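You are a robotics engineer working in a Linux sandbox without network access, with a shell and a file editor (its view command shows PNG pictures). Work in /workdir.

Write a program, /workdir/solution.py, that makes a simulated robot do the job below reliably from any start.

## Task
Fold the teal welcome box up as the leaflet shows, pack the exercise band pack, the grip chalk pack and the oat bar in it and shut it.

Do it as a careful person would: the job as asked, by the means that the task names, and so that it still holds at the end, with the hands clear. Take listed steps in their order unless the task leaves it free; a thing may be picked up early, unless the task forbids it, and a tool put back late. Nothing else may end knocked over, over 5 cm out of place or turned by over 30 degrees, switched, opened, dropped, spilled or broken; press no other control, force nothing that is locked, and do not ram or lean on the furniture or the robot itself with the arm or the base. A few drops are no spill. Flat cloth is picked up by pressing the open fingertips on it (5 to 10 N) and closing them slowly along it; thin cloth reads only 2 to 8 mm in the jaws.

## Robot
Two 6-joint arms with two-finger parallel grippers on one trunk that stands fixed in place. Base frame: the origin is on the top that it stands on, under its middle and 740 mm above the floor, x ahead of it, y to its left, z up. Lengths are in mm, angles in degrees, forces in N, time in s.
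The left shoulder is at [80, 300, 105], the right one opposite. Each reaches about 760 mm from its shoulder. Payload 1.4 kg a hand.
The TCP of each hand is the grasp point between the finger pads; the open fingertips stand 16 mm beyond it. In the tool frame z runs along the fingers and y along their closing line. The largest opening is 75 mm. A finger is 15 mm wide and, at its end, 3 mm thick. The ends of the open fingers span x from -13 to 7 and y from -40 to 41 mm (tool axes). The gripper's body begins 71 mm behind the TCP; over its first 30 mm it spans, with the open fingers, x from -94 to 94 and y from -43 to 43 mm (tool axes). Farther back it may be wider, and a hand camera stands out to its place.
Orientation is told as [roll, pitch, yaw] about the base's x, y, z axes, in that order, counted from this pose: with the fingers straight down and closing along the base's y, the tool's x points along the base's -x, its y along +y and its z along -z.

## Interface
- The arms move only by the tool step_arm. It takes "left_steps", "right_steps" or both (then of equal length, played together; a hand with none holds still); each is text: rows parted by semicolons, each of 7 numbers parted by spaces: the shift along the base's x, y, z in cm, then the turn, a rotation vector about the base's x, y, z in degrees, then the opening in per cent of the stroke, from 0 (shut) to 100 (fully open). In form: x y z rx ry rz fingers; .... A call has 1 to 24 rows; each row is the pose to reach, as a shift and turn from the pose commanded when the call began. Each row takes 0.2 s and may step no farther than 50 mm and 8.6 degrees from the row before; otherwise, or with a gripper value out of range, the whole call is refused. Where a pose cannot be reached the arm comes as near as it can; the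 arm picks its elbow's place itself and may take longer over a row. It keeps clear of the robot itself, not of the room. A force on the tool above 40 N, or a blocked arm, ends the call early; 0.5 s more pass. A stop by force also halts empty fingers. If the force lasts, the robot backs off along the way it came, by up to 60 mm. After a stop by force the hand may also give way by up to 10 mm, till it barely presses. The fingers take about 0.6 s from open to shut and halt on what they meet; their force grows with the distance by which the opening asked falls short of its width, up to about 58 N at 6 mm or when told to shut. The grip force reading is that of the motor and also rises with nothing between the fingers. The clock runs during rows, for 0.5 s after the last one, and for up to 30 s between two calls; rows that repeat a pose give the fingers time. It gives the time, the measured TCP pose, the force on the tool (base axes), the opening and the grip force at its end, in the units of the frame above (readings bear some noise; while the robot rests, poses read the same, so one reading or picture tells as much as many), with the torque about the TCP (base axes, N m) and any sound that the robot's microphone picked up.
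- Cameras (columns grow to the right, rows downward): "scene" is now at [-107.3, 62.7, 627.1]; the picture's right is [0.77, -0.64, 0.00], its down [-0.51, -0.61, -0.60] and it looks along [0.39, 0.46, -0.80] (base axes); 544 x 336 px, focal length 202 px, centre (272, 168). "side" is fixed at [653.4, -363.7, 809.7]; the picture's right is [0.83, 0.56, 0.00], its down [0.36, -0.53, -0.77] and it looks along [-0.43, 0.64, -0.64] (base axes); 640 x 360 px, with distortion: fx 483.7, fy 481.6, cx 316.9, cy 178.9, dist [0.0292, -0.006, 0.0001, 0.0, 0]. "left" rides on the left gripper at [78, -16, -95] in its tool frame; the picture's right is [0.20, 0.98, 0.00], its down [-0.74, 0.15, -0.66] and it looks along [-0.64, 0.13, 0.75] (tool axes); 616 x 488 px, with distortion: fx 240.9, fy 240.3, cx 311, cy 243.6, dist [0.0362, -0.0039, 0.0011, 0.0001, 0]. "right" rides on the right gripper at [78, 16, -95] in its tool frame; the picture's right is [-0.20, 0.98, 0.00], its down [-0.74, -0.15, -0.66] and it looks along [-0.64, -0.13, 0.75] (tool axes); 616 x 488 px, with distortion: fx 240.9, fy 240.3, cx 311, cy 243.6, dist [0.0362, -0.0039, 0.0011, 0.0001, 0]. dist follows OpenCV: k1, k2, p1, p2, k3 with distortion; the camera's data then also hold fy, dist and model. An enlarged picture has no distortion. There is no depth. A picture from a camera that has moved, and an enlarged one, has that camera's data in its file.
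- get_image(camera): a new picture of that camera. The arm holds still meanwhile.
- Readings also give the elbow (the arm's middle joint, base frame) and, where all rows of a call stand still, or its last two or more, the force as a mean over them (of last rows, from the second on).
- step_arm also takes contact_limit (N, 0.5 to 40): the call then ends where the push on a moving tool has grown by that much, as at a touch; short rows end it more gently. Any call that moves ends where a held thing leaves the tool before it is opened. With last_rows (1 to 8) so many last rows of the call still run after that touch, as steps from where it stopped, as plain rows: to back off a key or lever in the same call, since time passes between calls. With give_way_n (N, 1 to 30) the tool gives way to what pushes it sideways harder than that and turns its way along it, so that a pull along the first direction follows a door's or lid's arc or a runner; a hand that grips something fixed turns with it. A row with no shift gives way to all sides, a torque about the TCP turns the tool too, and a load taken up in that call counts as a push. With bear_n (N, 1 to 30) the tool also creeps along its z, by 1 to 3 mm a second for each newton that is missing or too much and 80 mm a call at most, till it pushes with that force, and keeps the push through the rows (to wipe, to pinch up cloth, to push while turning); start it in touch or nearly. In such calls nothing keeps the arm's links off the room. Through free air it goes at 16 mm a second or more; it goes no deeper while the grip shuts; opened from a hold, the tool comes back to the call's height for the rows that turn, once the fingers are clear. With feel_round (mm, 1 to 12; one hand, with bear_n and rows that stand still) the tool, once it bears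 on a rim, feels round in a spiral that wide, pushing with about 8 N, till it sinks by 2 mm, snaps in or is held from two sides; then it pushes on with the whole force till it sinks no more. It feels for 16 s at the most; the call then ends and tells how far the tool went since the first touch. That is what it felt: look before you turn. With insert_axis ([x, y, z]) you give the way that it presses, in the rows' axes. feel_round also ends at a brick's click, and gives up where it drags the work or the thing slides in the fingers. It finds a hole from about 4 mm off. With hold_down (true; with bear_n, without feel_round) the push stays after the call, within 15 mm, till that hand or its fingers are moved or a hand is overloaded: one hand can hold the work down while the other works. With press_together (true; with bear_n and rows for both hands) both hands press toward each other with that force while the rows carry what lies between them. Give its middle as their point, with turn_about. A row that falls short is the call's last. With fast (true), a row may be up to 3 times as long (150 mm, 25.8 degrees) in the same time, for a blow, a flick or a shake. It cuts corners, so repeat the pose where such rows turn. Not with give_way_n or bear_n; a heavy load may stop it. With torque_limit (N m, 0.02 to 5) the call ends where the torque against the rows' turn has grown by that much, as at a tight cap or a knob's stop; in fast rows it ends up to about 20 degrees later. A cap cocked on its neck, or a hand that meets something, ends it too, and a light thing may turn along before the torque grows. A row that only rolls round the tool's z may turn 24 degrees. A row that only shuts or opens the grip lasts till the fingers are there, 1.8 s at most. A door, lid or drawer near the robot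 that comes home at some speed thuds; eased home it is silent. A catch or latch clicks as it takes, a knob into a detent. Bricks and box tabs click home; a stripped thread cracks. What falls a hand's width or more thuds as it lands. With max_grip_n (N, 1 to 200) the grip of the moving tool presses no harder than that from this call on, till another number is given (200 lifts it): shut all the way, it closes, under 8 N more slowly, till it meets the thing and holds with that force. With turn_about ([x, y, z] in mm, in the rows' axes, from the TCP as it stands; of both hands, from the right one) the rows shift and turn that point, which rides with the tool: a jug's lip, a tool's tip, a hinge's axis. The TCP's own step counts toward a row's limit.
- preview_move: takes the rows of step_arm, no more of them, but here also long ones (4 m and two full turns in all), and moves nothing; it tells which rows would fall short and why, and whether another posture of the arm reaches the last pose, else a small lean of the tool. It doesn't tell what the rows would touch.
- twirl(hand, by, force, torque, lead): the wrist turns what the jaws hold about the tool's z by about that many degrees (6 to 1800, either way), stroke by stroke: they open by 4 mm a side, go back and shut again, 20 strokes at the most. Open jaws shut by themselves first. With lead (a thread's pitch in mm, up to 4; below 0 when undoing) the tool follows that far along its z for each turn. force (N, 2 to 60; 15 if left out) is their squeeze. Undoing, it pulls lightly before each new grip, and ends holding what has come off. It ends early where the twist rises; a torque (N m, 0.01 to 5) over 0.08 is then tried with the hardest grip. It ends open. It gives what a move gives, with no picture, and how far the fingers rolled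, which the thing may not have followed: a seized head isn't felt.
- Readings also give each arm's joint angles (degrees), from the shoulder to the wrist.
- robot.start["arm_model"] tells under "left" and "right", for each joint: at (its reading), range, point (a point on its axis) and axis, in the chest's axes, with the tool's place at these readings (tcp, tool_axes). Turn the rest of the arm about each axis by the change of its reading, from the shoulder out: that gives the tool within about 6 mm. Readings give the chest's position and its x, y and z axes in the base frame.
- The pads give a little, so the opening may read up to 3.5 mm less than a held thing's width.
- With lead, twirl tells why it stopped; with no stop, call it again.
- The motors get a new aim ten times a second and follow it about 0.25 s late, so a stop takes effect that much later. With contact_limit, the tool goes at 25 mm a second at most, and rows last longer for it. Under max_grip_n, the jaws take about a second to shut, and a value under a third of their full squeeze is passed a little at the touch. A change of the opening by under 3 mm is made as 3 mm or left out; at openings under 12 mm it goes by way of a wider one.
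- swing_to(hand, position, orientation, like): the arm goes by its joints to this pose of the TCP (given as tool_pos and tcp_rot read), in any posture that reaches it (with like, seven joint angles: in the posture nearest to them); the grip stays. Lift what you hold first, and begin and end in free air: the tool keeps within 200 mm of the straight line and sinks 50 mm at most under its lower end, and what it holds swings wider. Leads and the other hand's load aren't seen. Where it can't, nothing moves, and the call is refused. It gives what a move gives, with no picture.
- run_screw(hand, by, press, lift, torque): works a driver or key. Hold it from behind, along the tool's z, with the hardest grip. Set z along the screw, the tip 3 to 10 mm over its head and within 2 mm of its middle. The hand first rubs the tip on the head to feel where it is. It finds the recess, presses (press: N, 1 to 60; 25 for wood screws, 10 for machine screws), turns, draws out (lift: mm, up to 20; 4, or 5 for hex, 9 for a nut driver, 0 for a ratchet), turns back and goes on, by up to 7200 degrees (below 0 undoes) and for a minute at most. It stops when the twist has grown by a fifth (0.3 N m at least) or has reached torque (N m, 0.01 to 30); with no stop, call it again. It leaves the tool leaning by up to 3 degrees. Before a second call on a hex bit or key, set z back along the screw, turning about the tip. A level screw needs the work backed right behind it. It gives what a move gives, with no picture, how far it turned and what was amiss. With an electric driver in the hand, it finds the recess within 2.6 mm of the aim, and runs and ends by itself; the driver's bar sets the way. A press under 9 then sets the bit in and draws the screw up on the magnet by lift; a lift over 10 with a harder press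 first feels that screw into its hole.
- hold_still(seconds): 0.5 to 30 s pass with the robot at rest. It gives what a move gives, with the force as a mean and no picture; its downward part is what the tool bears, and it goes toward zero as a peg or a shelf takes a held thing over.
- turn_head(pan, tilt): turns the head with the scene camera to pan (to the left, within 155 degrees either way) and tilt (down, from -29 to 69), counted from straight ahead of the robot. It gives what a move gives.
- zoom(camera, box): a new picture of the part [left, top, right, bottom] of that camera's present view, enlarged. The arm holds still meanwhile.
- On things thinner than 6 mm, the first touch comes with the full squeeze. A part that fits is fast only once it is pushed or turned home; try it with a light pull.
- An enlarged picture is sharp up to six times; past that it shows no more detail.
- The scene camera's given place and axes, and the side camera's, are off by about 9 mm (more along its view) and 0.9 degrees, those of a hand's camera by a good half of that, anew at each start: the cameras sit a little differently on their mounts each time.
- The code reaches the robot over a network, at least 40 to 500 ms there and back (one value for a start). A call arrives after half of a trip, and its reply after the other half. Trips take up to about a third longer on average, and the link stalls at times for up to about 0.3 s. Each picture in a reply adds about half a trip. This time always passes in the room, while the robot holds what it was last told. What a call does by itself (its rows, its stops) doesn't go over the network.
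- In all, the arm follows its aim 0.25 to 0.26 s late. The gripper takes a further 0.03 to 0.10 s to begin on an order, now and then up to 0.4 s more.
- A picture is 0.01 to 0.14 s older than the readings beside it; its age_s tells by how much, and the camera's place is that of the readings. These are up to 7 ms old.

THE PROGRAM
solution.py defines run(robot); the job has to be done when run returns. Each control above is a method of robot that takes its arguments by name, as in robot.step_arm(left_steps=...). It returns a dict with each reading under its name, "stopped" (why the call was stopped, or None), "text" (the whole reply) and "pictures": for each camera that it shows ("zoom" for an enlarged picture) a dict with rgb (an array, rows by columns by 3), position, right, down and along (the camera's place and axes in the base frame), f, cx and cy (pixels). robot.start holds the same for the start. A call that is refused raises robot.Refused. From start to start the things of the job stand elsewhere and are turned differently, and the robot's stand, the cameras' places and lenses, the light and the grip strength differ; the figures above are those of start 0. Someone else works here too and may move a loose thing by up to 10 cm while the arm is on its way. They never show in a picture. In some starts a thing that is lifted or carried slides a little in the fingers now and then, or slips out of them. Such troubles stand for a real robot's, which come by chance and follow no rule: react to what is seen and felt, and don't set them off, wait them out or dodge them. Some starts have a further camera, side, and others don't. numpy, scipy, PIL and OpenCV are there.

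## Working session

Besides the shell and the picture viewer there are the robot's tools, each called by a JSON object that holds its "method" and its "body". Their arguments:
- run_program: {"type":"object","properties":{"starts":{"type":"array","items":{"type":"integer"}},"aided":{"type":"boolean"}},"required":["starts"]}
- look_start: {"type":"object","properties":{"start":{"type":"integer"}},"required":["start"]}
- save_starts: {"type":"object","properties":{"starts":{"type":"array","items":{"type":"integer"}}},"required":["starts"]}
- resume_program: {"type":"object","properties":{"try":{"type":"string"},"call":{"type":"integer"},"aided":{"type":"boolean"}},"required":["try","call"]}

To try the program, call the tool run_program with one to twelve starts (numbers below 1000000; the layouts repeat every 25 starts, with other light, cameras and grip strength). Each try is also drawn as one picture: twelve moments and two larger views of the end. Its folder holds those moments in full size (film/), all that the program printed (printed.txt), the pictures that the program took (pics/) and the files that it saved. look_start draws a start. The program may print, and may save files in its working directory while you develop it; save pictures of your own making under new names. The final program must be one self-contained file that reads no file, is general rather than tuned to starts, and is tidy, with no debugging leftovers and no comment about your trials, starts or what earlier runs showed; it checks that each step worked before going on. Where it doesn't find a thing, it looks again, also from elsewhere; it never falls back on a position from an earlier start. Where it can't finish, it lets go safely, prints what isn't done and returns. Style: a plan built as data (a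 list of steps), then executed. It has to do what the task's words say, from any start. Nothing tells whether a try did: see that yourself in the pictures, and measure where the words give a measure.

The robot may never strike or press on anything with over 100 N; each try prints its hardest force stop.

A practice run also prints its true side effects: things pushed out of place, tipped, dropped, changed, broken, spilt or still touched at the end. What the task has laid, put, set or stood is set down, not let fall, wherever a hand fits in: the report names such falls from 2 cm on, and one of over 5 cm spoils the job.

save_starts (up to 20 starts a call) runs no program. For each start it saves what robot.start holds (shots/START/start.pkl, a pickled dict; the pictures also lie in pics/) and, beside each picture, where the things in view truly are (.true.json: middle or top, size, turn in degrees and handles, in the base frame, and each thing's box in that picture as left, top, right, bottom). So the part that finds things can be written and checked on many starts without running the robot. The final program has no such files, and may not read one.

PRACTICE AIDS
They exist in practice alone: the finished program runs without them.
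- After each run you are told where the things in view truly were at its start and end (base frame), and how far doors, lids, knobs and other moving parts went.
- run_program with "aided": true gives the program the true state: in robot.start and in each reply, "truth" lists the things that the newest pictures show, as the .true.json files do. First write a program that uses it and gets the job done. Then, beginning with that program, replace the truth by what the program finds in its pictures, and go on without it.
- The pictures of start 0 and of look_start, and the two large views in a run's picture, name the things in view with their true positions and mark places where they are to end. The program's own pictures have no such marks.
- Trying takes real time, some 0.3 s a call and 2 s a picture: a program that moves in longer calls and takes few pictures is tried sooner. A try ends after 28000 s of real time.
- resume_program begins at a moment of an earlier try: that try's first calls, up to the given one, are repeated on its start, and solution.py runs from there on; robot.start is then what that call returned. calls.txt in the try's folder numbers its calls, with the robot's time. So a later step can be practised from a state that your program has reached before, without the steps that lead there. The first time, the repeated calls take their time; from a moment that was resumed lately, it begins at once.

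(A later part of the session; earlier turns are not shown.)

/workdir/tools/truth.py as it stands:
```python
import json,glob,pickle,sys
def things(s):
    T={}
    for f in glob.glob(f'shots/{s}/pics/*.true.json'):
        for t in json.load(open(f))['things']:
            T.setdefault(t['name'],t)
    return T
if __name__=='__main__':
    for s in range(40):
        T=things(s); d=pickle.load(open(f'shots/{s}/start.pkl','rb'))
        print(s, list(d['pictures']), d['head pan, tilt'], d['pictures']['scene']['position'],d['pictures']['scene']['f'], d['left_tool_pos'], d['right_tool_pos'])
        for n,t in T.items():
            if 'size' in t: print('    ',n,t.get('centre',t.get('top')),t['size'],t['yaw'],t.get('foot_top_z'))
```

{"method": "run_program", "body": {"starts": [10], "aided": true}}

```text
start 10: the program ran to its end; ended at 2 s after 9 calls; force stops 0; side effects: none; picture: runs/004_start10/film.png
truly, at the start (base frame, mm): teal welcome box middle [178.0, 208.0, 2.0], turned 90.0 degrees; exercise band pack middle [49.0, 518.0, 17.0], turned 102.0 degrees; teal welcome box inside top [174.0, 208.0, 3.0], turned 90.0 degrees; grip chalk pack middle [138.0, 531.0, 17.0], turned 99.0 degrees; oat bar middle [222.0, 543.0, 16.0], turned 95.0 degrees; teal welcome box right front ear middle [259.0, 317.0, 2.0], turned to -0.0 degrees (shut 90.0, open 0.0); teal welcome box front wall middle [261.0, 208.0, 2.0], turned to 0.0 degrees (shut 90.0, open 0.0); teal welcome box right outer wall middle [178.0, 325.0, 2.0], turned to -0.0 degrees (shut 90.0, open 0.0); teal welcome box right wall top middle [178.0, 358.0, 2.0], turned to 0.0 degrees (shut 90.0, open 0.0); teal welcome box left front ear middle [260.0, 100.0, 2.0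], turned to -0.0 degrees (shut 90.0, open 0.0); teal welcome box right inner wall middle [178.0, 390.0, 2.0], turned to 0.0 degrees (shut 90.0, open 0.0); teal welcome box left outer wall middle [179.0, 90.0, 2.0], turned to -0.0 degrees (shut 90.0, open 0.0); teal welcome box right back ear middle [96.0, 316.0, 2.0], turned to 0.0 degrees (shut 90.0, open 0.0); teal welcome box back wall middle [95.0, 208.0, 2.0], turned to -0.0 degrees (shut 90.0, open 0.0); teal welcome box left wall top middle [179.0, 58.0, 2.0], turned to 0.0 degrees (shut 90.0, open 0.0); teal welcome box left inner wall middle [179.0, 26.0, 2.0], turned to 0.0 degrees (shut 90.0, open 0.0)
truly, at the end (base frame, mm): teal welcome box middle [178.0, 208.0, 2.0], turned 90.0 degrees; exercise band pack middle [49.0, 518.0, 17.0], turned 102.0 degrees; teal welcome box inside top [174.0, 208.0, 3.0], turned 90.0 degrees; grip chalk pack middle [138.0, 531.0, 17.0], turned 99.0 degrees; oat bar middle [222.0, 543.0, 16.0], turned 95.0 degrees; teal welcome box right front ear middle [259.0, 317.0, 2.0], turned to -0.0 degrees (shut 90.0, open 0.0); teal welcome box front wall middle [261.0, 208.0, 2.0], turned to 0.0 degrees (shut 90.0, open 0.0); teal welcome box right outer wall middle [178.0, 325.0, 2.0], turned to -0.0 degrees (shut 90.0, open 0.0); teal welcome box right wall top middle [178.0, 358.0, 2.0], turned to 0.0 degrees (shut 90.0, open 0.0); teal welcome box left front ear middle [260.0, 100.0, 2.0], turned to -0.0 degrees (shut 90.0, open 0.0); teal welcome box right inner wall middle [178.0, 390.0, 2.0], turned to 0.0 degrees (shut 90.0, open 0.0); teal welcome box left outer wall middle [179.0, 90.0, 2.0], turned to -0.0 degrees (shut 90.0, open 0.0); teal welcome box right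 back ear middle [96.0, 316.0, 2.0], turned to 0.0 degrees (shut 90.0, open 0.0); teal welcome box back wall middle [95.0, 208.0, 2.0], turned to -0.0 degrees (shut 90.0, open 0.0); teal welcome box left wall top middle [179.0, 58.0, 2.0], turned to 0.0 degrees (shut 90.0, open 0.0); teal welcome box left inner wall middle [179.0, 26.0, 2.0], turned to 0.0 degrees (shut 90.0, open 0.0)
truly, parts that move: teal welcome box right front ear turns from 90 (shut) to 0 (open) degrees: -0 at the start, -0 to -0 on the way, -0 at the end; teal welcome box front wall turns from 90 (shut) to 0 (open) degrees: 0 at the start, 0 to 0 on the way, 0 at the end; teal welcome box right outer wall turns from 90 (shut) to 0 (open) degrees: -0 at the start, -0 to -0 on the way, -0 at the end; teal welcome box right wall top turns from 90 (shut) to 0 (open) degrees: 0 at the start, 0 to 0 on the way, 0 at the end; teal welcome box left front ear turns from 90 (shut) to 0 (open) degrees: -0 at the start, -0 to -0 on the way, -0 at the end; teal welcome box right inner wall turns from 90 (shut) to 0 (open) degrees: 0 at the start, 0 to 0 on the way, 0 at the end; teal welcome box left outer wall turns from 90 (shut) to 0 (open) degrees: -0 at the start, -0 to -0 on the way, -0 at the end; teal welcome box right back ear turns from 90 (shut) to 0 (open) degrees: 0 at the start, 0 to 0 on the way, 0 at the end
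0], "yaw": 90.0}
{"name": "grip chalk pack", "centre": [138.0, 531.0, 17.0], "size": [55.0, 40.0, 17.0], "yaw": 99.0, "tilt": 0, "foot_top_z": [8.0, 25.0]}
{"name": "oat bar", "centre": [222.0, 543.0, 16.0], "size": [100.0, 32.0, 16.0], "yaw": 95.0, "tilt": 0, "foot_top_z": [8.0, 24.0]}
{"name": "teal welcome box right front ear", "centre": [259.0, 317.0, 2.0], "handles": [[256.0, 335.0, 2.0]], "moves": "turns", "axis": [1.0, 0.0, 0.0], "pivot": [262.0, 293.0, 2.0], "now": -0.0, "shut_open": [90.0, 0.0]}
{"name": "teal welcome box front wall", "centre": [261.0, 208.0, 2.0], "moves": "turns", "axis": [0.0, -1.0, 0.0], "pivot": [232.0, 208.0, 2.0], "now": 0.0, "shut_open": [90.0, 0.0]}
{"name": "teal welcome box right outer wall", "centre": [178.0, 325.0, 2.0], "moves": "turns", "axis": [1.0, 0.0, 0.0], "pivot": [178.0, 296.0, 2.0], "now": -0.0, "shut_open": [90.0, 0.0]}
{"name": "teal welcome box right wall top", "centre": [178.0, 358.0, 2.0], "moves": "turns", "axis": [1.0, 0.0, 0.0], "pivot": [178.0, 354.0, 2.0], "now": 0.0, "shut_open": [90.0, 0.0]}
{"name": "teal welcome box left front ear", "centre": [260.0, 100.0, 2.0], "handles": [[256.0, 81.0, 2.0]], "moves": "turns", "axis": [-1.0, 0.0, 0.0], "pivot": [262.0, 123.0, 2.0], "now": -0.0, "shut_open": [90.0, 0.0]}
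{"name": "teal welcome box right inner wall", "centre": [178.0, 390.0, 2.0], "handles": [[178.0, 410.0, 2.0]], "moves": "turns", "axis": [1.0, 0.0, 0.0], "pivot": [178.0, 361.0, 2.0], "now": 0.0, "shut_open": [90.0, 0.0]}
{"name": "teal welcome box left outer wall", "centre": [179.0, 90.0, 2.0], "moves": "turns", "axis": [-1.0, 0.0, 0.0], "pivot": [178.0, 120.0, 2.0], "now": -0.0, "shut_open": [90.0, 0.0]}
{"name": "teal welcome box right back ear", "centre": [96.0, 316.0, 2.0], "handles": [[100.0, 335.0, 2.0]], "moves": "turns", "axis": [1.0, 0.0, 0.0], "pivot": [94.0, 293.0, 2.0], "now": 0.0, "shut_open": [90.0, 0.0]}
{"name": "teal welcome box back wall", "centre": [95.0, 208.0, 2.0], "moves": "turns", "axis": [0.0, 1.0, 0.0], "pivot": [124.0, 208.0, 2.0], "now": -0.0, "shut_open": [90.0, 0.0]}
{"name": "teal welcome box left wall top", "centre": [179.0, 58.0, 2.0], "moves": "turns", "axis": [-1.0, 0.0, 0.0], "pivot": [179.0, 62.0, 2.0], "now": 0.0, "shut_open": [90.0, 0.0]}
{"name": "teal welcome box left inner wall", "centre": [179.0, 26.0, 2.0], "handles": [[179.0, 6.0, 2.0]], "moves": "turns", "axis": [-1.0, 0.0, 0.0], "pivot": [179.0, 55.0, 2.0], "now": 0.0, "shut_open": [90.0, 0.0]}
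```

```bash
cd /workdir; ls -R runs/004_start10; cat runs/004_start10/calls.txt; grep -v '^{"name' runs/004_start10/printed.txt | head -70
```

```text
runs/004_start10:
calls.txt
film
film.png
pics
printed.txt
solution.py

runs/004_start10/film:
00_0s.png
01_0s.png
02_0s.png
03_2s.png
04_2s.png
05_2s.png
06_2s.png
07_2s.png
08_2s.png
09_2s.png
10_2s.png
11_2s.png

runs/004_start10/pics:
000_left.json
000_left.png
000_right.json
000_right.png
000_scene.json
000_scene.png
000_side.json
000_side.png
001_zoom.json
001_zoom.png
002_zoom.json
002_zoom.png
003_zoom.json
003_zoom.png
004_zoom.json
004_zoom.png
005_zoom.json
005_zoom.png
006_zoom.json
006_zoom.png
008_scene.json
008_scene.png
009_zoom.json
009_zoom.png
1 0.1 s zoom
2 0.2 s zoom
3 0.3 s zoom
4 0.3 s zoom
5 0.4 s zoom
6 0.5 s zoom
7 2.1 s turn_head
8 2.1 s get_image
9 2.2 s zoom
1.99 times; it has an f, cx and cy of its own
clock: 2.1
left_tool_pos: [394.6, 293.1, 117.9]
left_tcp_rot: [-0.9, 1.1, 0.5]
left_ft_force: [0.9, 0.0, 0.9]
left_wrist_torque: [0.01, 0.02, 0.03]
left_finger_gap: 75.0
left_finger_force: 0.0
left_joint angles: [0.6, 24.9, 0.0, 75.9, 80.2, 89.1, 1.1]
left_elbow: [191.0, 299.0, 344.0]
right_tool_pos: [398.3, -294.1, 121.3]
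right_tcp_rot: [0.7, 1.1, -0.6]
right_ft_force: [0.2, 0.1, -0.2]
right_wrist_torque: [0.03, -0.01, -0.01]
right_finger_gap: 75.0
right_finger_force: 0.0
right_joint angles: [0.5, 25.8, 0.0, 73.8, 81.5, 89.3, 1.1]
right_elbow: [194.9, -299.1, 343.0]
chest position: [0.1, 0.0, 104.9]
chest axes: [[1.0, 0.0, 0.0], [0.0, 1.0, 0.0], [0.0, 0.0, 1.0]]
head pan, tilt: [19.9, 60.0] dict_keys(['stopped', 'text', 'clock', 'left_tool_pos', 'left_tcp_rot', 'left_ft_force', 'left_wrist_torque', 'left_finger_gap', 'left_finger_force', 'left_joint angles', 'left_elbow', 'right_tool_pos', 'right_tcp_rot', 'right_ft_force', 'right_wrist_torque', 'right_finger_gap', 'right_finger_force', 'right_joint angles', 'right_elbow', 'chest position', 'chest axes', 'head pan, tilt', 'truth', 'pictures'])
{'position': array([-91.4,  24.9, 617.4]), 'right': array([ 0.3406, -0.9402,  0.    ]), 'down': array([-0.8143, -0.295 , -0.5   ]), 'along': array([ 0.4701,  0.1703, -0.8661]), 'f': 432.9, 'cx': 309.0, 'cy': 147.8, 'age_s': 0.026} (336, 544, 3)
```

View /workdir/runs/004_start10/film.png

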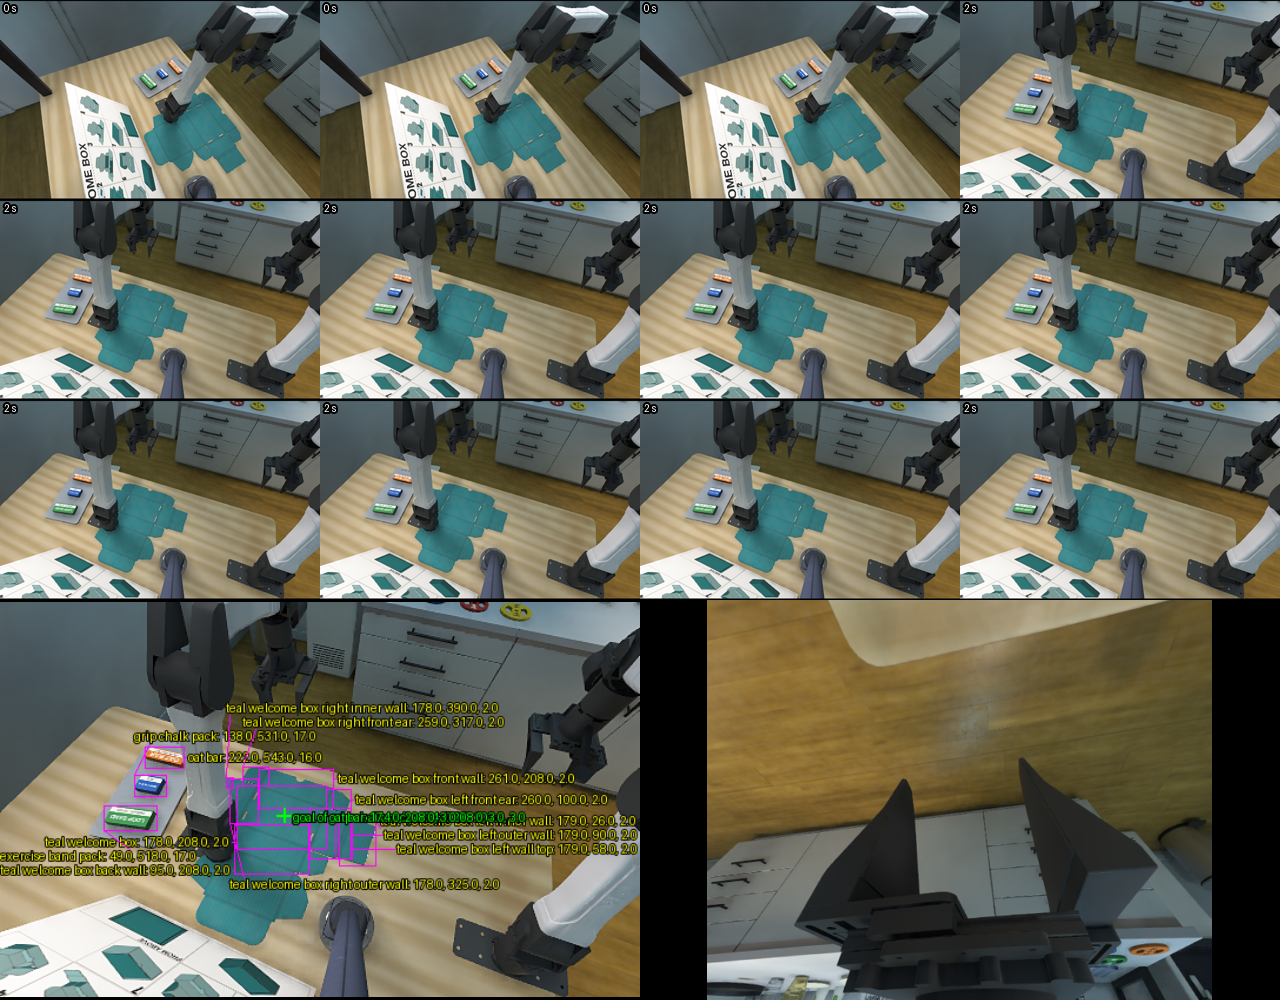

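View /workdir/runs/004_start10/pics/001_zoom.png

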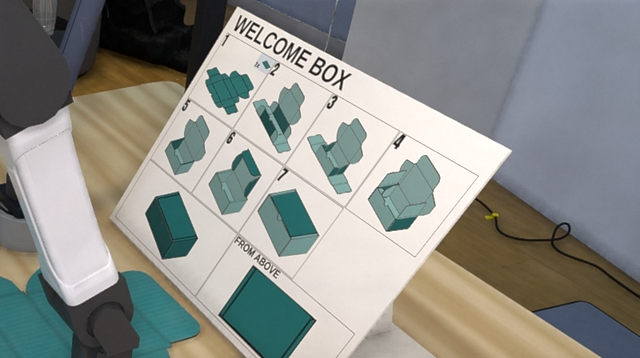

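```bash
cd /workdir; cat > solution.py <<'E'
import json, numpy as np
def run(robot):
    # leaflet cells: pixel centres in the first zoom -> side px
    z=robot.zoom(camera='side', box=[410,0,590,180])['pictures']['zoom']
    s=robot.start['pictures']['side']
    for u,v in [(232,85),(278,118),(336,155),(403,193),(186,143),(234,182),(289,222),(172,226),(265,315)]:
        d=z['along']+z['right']*(u-z['cx'])/z['f']+z['down']*(v-z['cy'])/z['f']
        x=d@s['right']/(d@s['along']); y=d@s['down']/(d@s['along'])
        k=1+s['dist'][0]*(x*x+y*y)
        U=s['cx']+s['f']*x*k; V=s['cy']+s['f']*y*k
        robot.zoom(camera='side', box=[int(U-24),int(V-24),int(U+24),int(V+24)])
E
```

```text
(no output)
```

{"method": "run_program", "body": {"starts": [10]}}

```text
start 10: the program ran to its end; ended at 1 s after 10 calls; force stops 0; side effects: none; picture: runs/005_start10/film.png
truly, at the start (base frame, mm): teal welcome box middle [178.0, 208.0, 2.0], turned 90.0 degrees; exercise band pack middle [49.0, 518.0, 17.0], turned 102.0 degrees; teal welcome box inside top [174.0, 208.0, 3.0], turned 90.0 degrees; grip chalk pack middle [138.0, 531.0, 17.0], turned 99.0 degrees; oat bar middle [222.0, 543.0, 16.0], turned 95.0 degrees; teal welcome box right front ear middle [259.0, 317.0, 2.0], turned to -0.0 degrees (shut 90.0, open 0.0); teal welcome box front wall middle [261.0, 208.0, 2.0], turned to 0.0 degrees (shut 90.0, open 0.0); teal welcome box right outer wall middle [178.0, 325.0, 2.0], turned to -0.0 degrees (shut 90.0, open 0.0); teal welcome box right wall top middle [178.0, 358.0, 2.0], turned to 0.0 degrees (shut 90.0, open 0.0); teal welcome box left front ear middle [260.0, 100.0, 2.0], turned to -0.0 degrees (shut 90.0, open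 0.0); teal welcome box right inner wall middle [178.0, 390.0, 2.0], turned to 0.0 degrees (shut 90.0, open 0.0); teal welcome box left outer wall middle [179.0, 90.0, 2.0], turned to -0.0 degrees (shut 90.0, open 0.0); teal welcome box right back ear middle [96.0, 316.0, 2.0], turned to 0.0 degrees (shut 90.0, open 0.0); teal welcome box back wall middle [95.0, 208.0, 2.0], turned to -0.0 degrees (shut 90.0, open 0.0); teal welcome box left wall top middle [179.0, 58.0, 2.0], turned to 0.0 degrees (shut 90.0, open 0.0); teal welcome box left inner wall middle [179.0, 26.0, 2.0], turned to 0.0 degrees (shut 90.0, open 0.0)
truly, at the end (base frame, mm): teal welcome box middle [178.0, 208.0, 2.0], turned 90.0 degrees; exercise band pack middle [49.0, 518.0, 17.0], turned 102.0 degrees; teal welcome box inside top [174.0, 208.0, 3.0], turned 90.0 degrees; grip chalk pack middle [138.0, 531.0, 17.0], turned 99.0 degrees; oat bar middle [222.0, 543.0, 16.0], turned 95.0 degrees; teal welcome box right front ear middle [259.0, 317.0, 2.0], turned to -0.0 degrees (shut 90.0, open 0.0); teal welcome box front wall middle [261.0, 208.0, 2.0], turned to 0.0 degrees (shut 90.0, open 0.0); teal welcome box right outer wall middle [178.0, 325.0, 2.0], turned to -0.0 degrees (shut 90.0, open 0.0); teal welcome box right wall top middle [178.0, 358.0, 2.0], turned to 0.0 degrees (shut 90.0, open 0.0); teal welcome box left front ear middle [260.0, 100.0, 2.0], turned to -0.0 degrees (shut 90.0, open 0.0); teal welcome box right inner wall middle [178.0, 390.0, 2.0], turned to 0.0 degrees (shut 90.0, open 0.0); teal welcome box left outer wall middle [179.0, 90.0, 2.0], turned to -0.0 degrees (shut 90.0, open 0.0); teal welcome box right back ear middle [96.0, 316.0, 2.0], turned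 to 0.0 degrees (shut 90.0, open 0.0); teal welcome box back wall middle [95.0, 208.0, 2.0], turned to -0.0 degrees (shut 90.0, open 0.0); teal welcome box left wall top middle [179.0, 58.0, 2.0], turned to 0.0 degrees (shut 90.0, open 0.0); teal welcome box left inner wall middle [179.0, 26.0, 2.0], turned to 0.0 degrees (shut 90.0, open 0.0)
truly, parts that move: teal welcome box right front ear turns from 90 (shut) to 0 (open) degrees: -0 at the start, -0 to -0 on the way, -0 at the end; teal welcome box front wall turns from 90 (shut) to 0 (open) degrees: 0 at the start, 0 to 0 on the way, 0 at the end; teal welcome box right outer wall turns from 90 (shut) to 0 (open) degrees: -0 at the start, -0 to -0 on the way, -0 at the end; teal welcome box right wall top turns from 90 (shut) to 0 (open) degrees: 0 at the start, 0 to 0 on the way, 0 at the end; teal welcome box left front ear turns from 90 (shut) to 0 (open) degrees: -0 at the start, -0 to -0 on the way, -0 at the end; teal welcome box right inner wall turns from 90 (shut) to 0 (open) degrees: 0 at the start, 0 to 0 on the way, 0 at the end; teal welcome box left outer wall turns from 90 (shut) to 0 (open) degrees: -0 at the start, -0 to -0 on the way, -0 at the end; teal welcome box right back ear turns from 90 (shut) to 0 (open) degrees: 0 at the start, 0 to 0 on the way, 0 at the end
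```

```bash
cd /workdir; python3 -c "
from PIL import Image
import glob
fs=sorted(glob.glob('runs/005_start10/pics/*zoom.png'))[1:]
im=Image.new('RGB',(1620,1620))
for i,f in enumerate(fs):
    a=Image.open(f); w,h=a.size
    a=a.crop((w//2-130,h//2-130,w//2+130,h//2+130)).resize((540,540),Image.LANCZOS)
    im.paste(a,((i%3)*540,(i//3)*540))
im.save('tmp/leaf.png')
"
```

```text
(no output)
```

View /workdir/tmp/leaf.png

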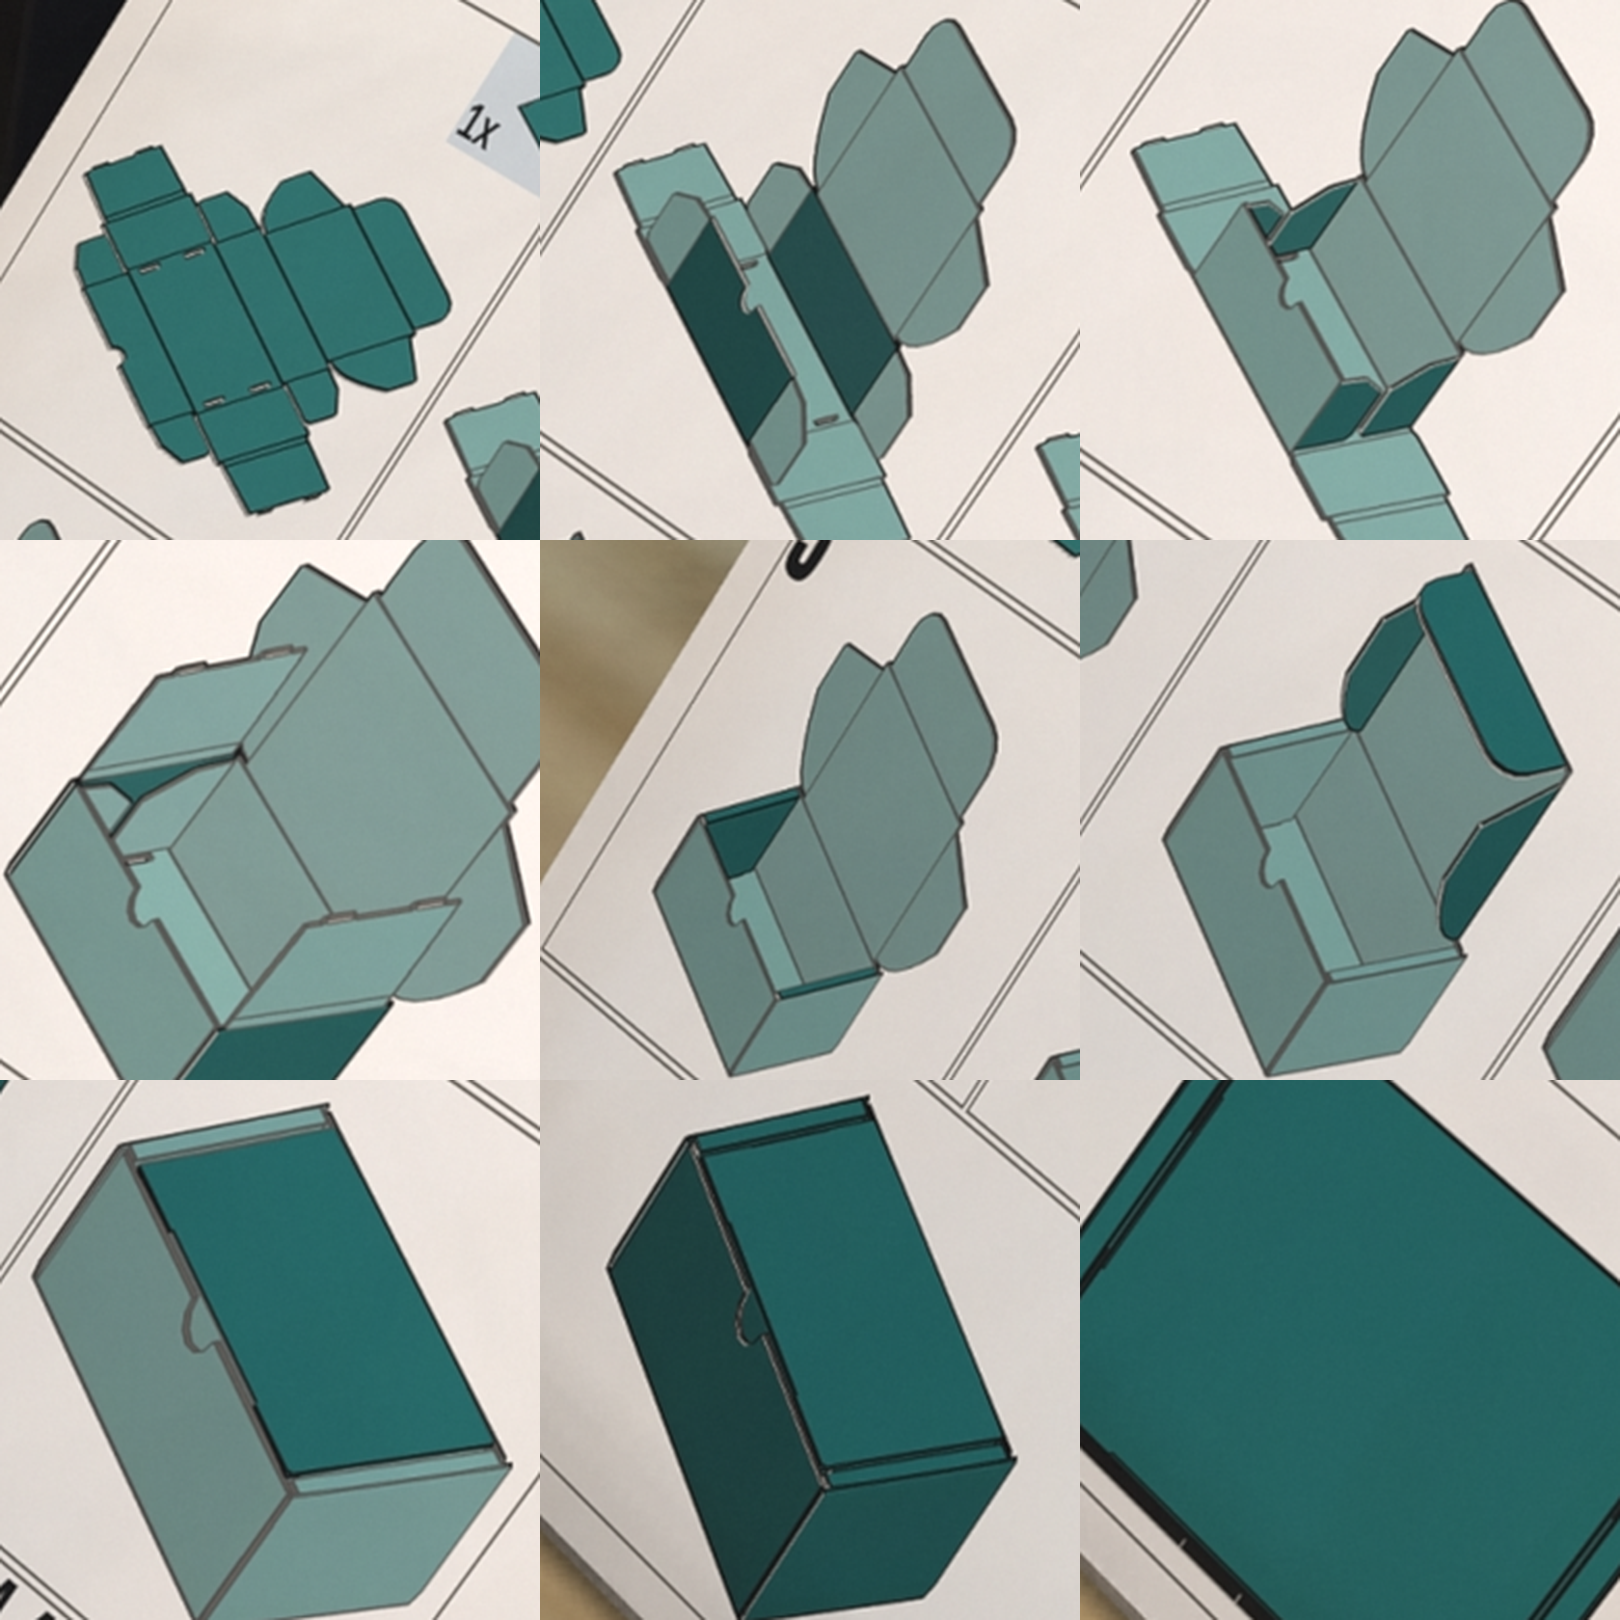

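```bash
cd /workdir; cat > tmp/a.py <<'E'
import sys; sys.path.insert(0,'tools')
from truth import things
import numpy as np, collections
acc=collections.defaultdict(list)
for s in range(40):
    T=things(s)
    if 'teal welcome box' not in T: continue
    b=T['teal welcome box']; c=np.array(b['centre']); a=np.radians(b['yaw']-90)
    # refine by inner wall centres
    if 'teal welcome box left inner wall' in T and 'teal welcome box right inner wall' in T:
        d=np.array(T['teal welcome box right inner wall']['centre'])-T['teal welcome box left inner wall']['centre']
        a=np.arctan2(d[1],d[0])-np.pi/2
    R=np.array([[np.cos(a),-np.sin(a),0],[np.sin(a),np.cos(a),0],[0,0,1]])
    for n,t in T.items():
        if 'pivot' in t:
            acc[n].append(np.r_[R.T@(t['centre']-c),R.T@(t['pivot']-c),R.T@t['axis'],R.T@(t['handles'][0]-c) if 'handles' in t else [0,0,0], t['shut_open']])
        else: acc[n].append(np.zeros(1))
np.set_printoptions(suppress=True,precision=1,linewidth=200)
for n,v in acc.items(): print(n,len(v),np.mean(v,0))
E
python3 tmp/a.py
```

```text
teal welcome box 40 [0.]
exercise band pack 40 [0.]
teal welcome box inside 40 [0.]
grip chalk pack 40 [0.]
oat bar 40 [0.]
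teal welcome box right front ear 40 [ 81.6 108.5   0.   83.8  84.8   0.    1.   -0.    0.   77.8 126.9   0.   90.    0. ]
teal welcome box front wall 40 [82.6  0.   0.  54.   0.1  0.  -0.  -1.   0.   0.   0.   0.  90.   0. ]
teal welcome box right outer wall 40 [ -0.  117.4   0.    0.   88.3   0.    1.   -0.    0.    0.    0.    0.   90.    0. ]
teal welcome box right wall top 40 [  0.  149.9   0.    0.1 146.4   0.    1.   -0.    0.    0.    0.    0.   90.    0. ]
teal welcome box right inner wall 40 [  0.1 181.7   0.    0.2 153.1   0.    1.   -0.    0.    0.2 202.5   0.   90.    0. ]
teal welcome box left front ear 40 [  81.4 -108.7    0.    83.6  -84.9    0.    -1.     0.     0.    77.5 -126.9    0.    90.     0. ]
teal welcome box right back ear 38 [-81.5 108.7   0.  -83.7  84.9   0.    1.    0.    0.  -77.7 127.    0.   90.    0. ]
teal welcome box left outer wall 40 [  -0.1 -117.5    0.    -0.1  -88.3    0.    -1.     0.     0.     0.     0.     0.    90.     0. ]
teal welcome box back wall 39 [-83.2   0.2   0.  -54.    0.1   0.   -0.    1.    0.    0.    0.    0.   90.    0. ]
teal welcome box left wall top 36 [  -0.2 -149.9    0.    -0.4 -146.2    0.    -1.     0.     0.     0.     0.     0.    90.     0. ]
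teal welcome box left inner wall 24 [  -0.1 -181.6    0.    -0.2 -153.1    0.    -1.     0.     0.    -0.2 -202.2    0.    90.     0. ]
welcome box board 5 [0.]
teal welcome box right lid wing 12 [-164.6   98.7    0.  -162.7   77.2    0.     1.     0.     0.  -175.9  118.3    0.    90.     0. ]
teal welcome box lid 2 [-163.8   -0.4    0.  -112.2   -0.     0.    -0.     1.     0.     0.     0.     0.    90.     0. ]
teal welcome box left back ear 4 [ -81.8 -108.3    0.   -83.7  -84.8    0.    -1.     0.     0.   -78.1 -126.7    0.    90.     0. ]
```

View /workdir/runs/004_start10/pics/009_zoom.png

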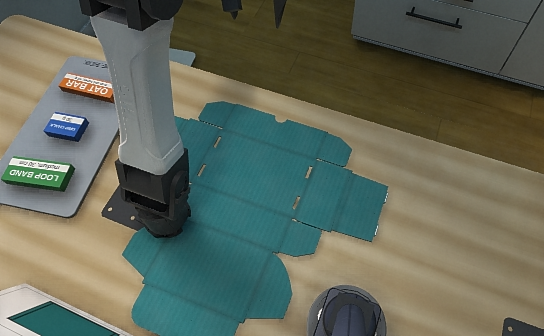

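View /workdir/runs/004_start10/pics/005_zoom.png

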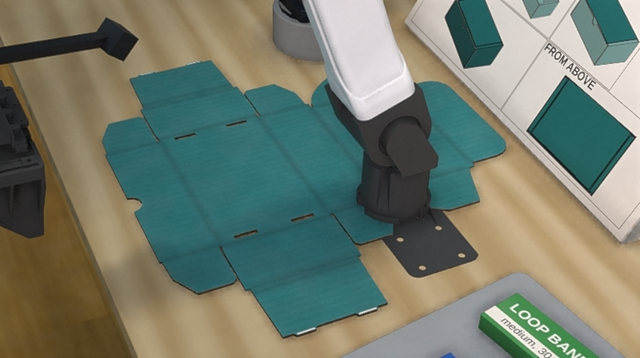

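```bash
cd /workdir; pip list 2>/dev/null | head -40; which gcc g++ cc; cat > tools/rect.py <<'E'
import numpy as np, cv2, pickle, json
from PIL import Image
def proj(c,P):
    d=np.asarray(P,float)-np.asarray(c['position']); z=d@np.asarray(c['along']); x=d@np.asarray(c['right'])/z; y=d@np.asarray(c['down'])/z
    if 'dist' in c:
        k1,k2,p1,p2,k3=c['dist']; r2=x*x+y*y; k=1+k1*r2+k2*r2*r2
        x,y=x*k+2*p1*x*y+p2*(r2+2*x*x), y*k+p1*(r2+2*y*y)+2*p2*x*y
    u=c['cx']+c['f']*x; v=c['cy']+c.get('fy',c['f'])*y
    u=np.where(z>1,u,-1e4)
    return np.stack([u,v],-1)
def load(png):
    c=json.load(open(png[:-4]+'.json')); c['rgb']=np.array(Image.open(png).convert('RGB')); return c
def rect(c,x0,x1,y0,y1,s,z=0):
    X,Y=np.meshgrid(np.arange(x1,x0,-s),np.arange(y1,y0,-s),indexing='ij')
    uv=proj(c,np.stack([X,Y,X*0+z],-1)).astype(np.float32)
    return cv2.remap(c['rgb'],uv[...,0],uv[...,1],cv2.INTER_LINEAR)
E
cat > tmp/a.py <<'E'
import sys; sys.path.insert(0,'tools')
from rect import *
ims=[]
for s in range(25):
    d=pickle.load(open(f'shots/{s}/start.pkl','rb'))
    im=rect(d['pictures']['scene'],-250,500,-350,750,3.0)
    for x in range(-200,500,100): cv2.line(im,(0,int((500-x)/3)),(400,int((500-x)/3)),(255,255,255) if x else (255,0,0),1)
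    for y in range(-300,750,100): cv2.line(im,(int((750-y)/3),0),(int((750-y)/3),6 if y else 400),(255,255,255) if y else (255,0,0),1)
    cv2.putText(im,str(s),(5,20),0,0.7,(255,255,0),2)
    ims.append(im)
Image.fromarray(np.vstack([np.hstack(ims[i*5:i*5+5]) for i in range(5)])).save('tmp/r.png')
E
python3 tmp/a.py
```

```text
which: no gcc in (/usr/local/sbin:/usr/local/bin:/usr/sbin:/usr/bin:/sbin:/bin)
which: no g++ in (/usr/local/sbin:/usr/local/bin:/usr/sbin:/usr/bin:/sbin:/bin)
which: no cc in (/usr/local/sbin:/usr/local/bin:/usr/sbin:/usr/bin:/sbin:/bin)
```

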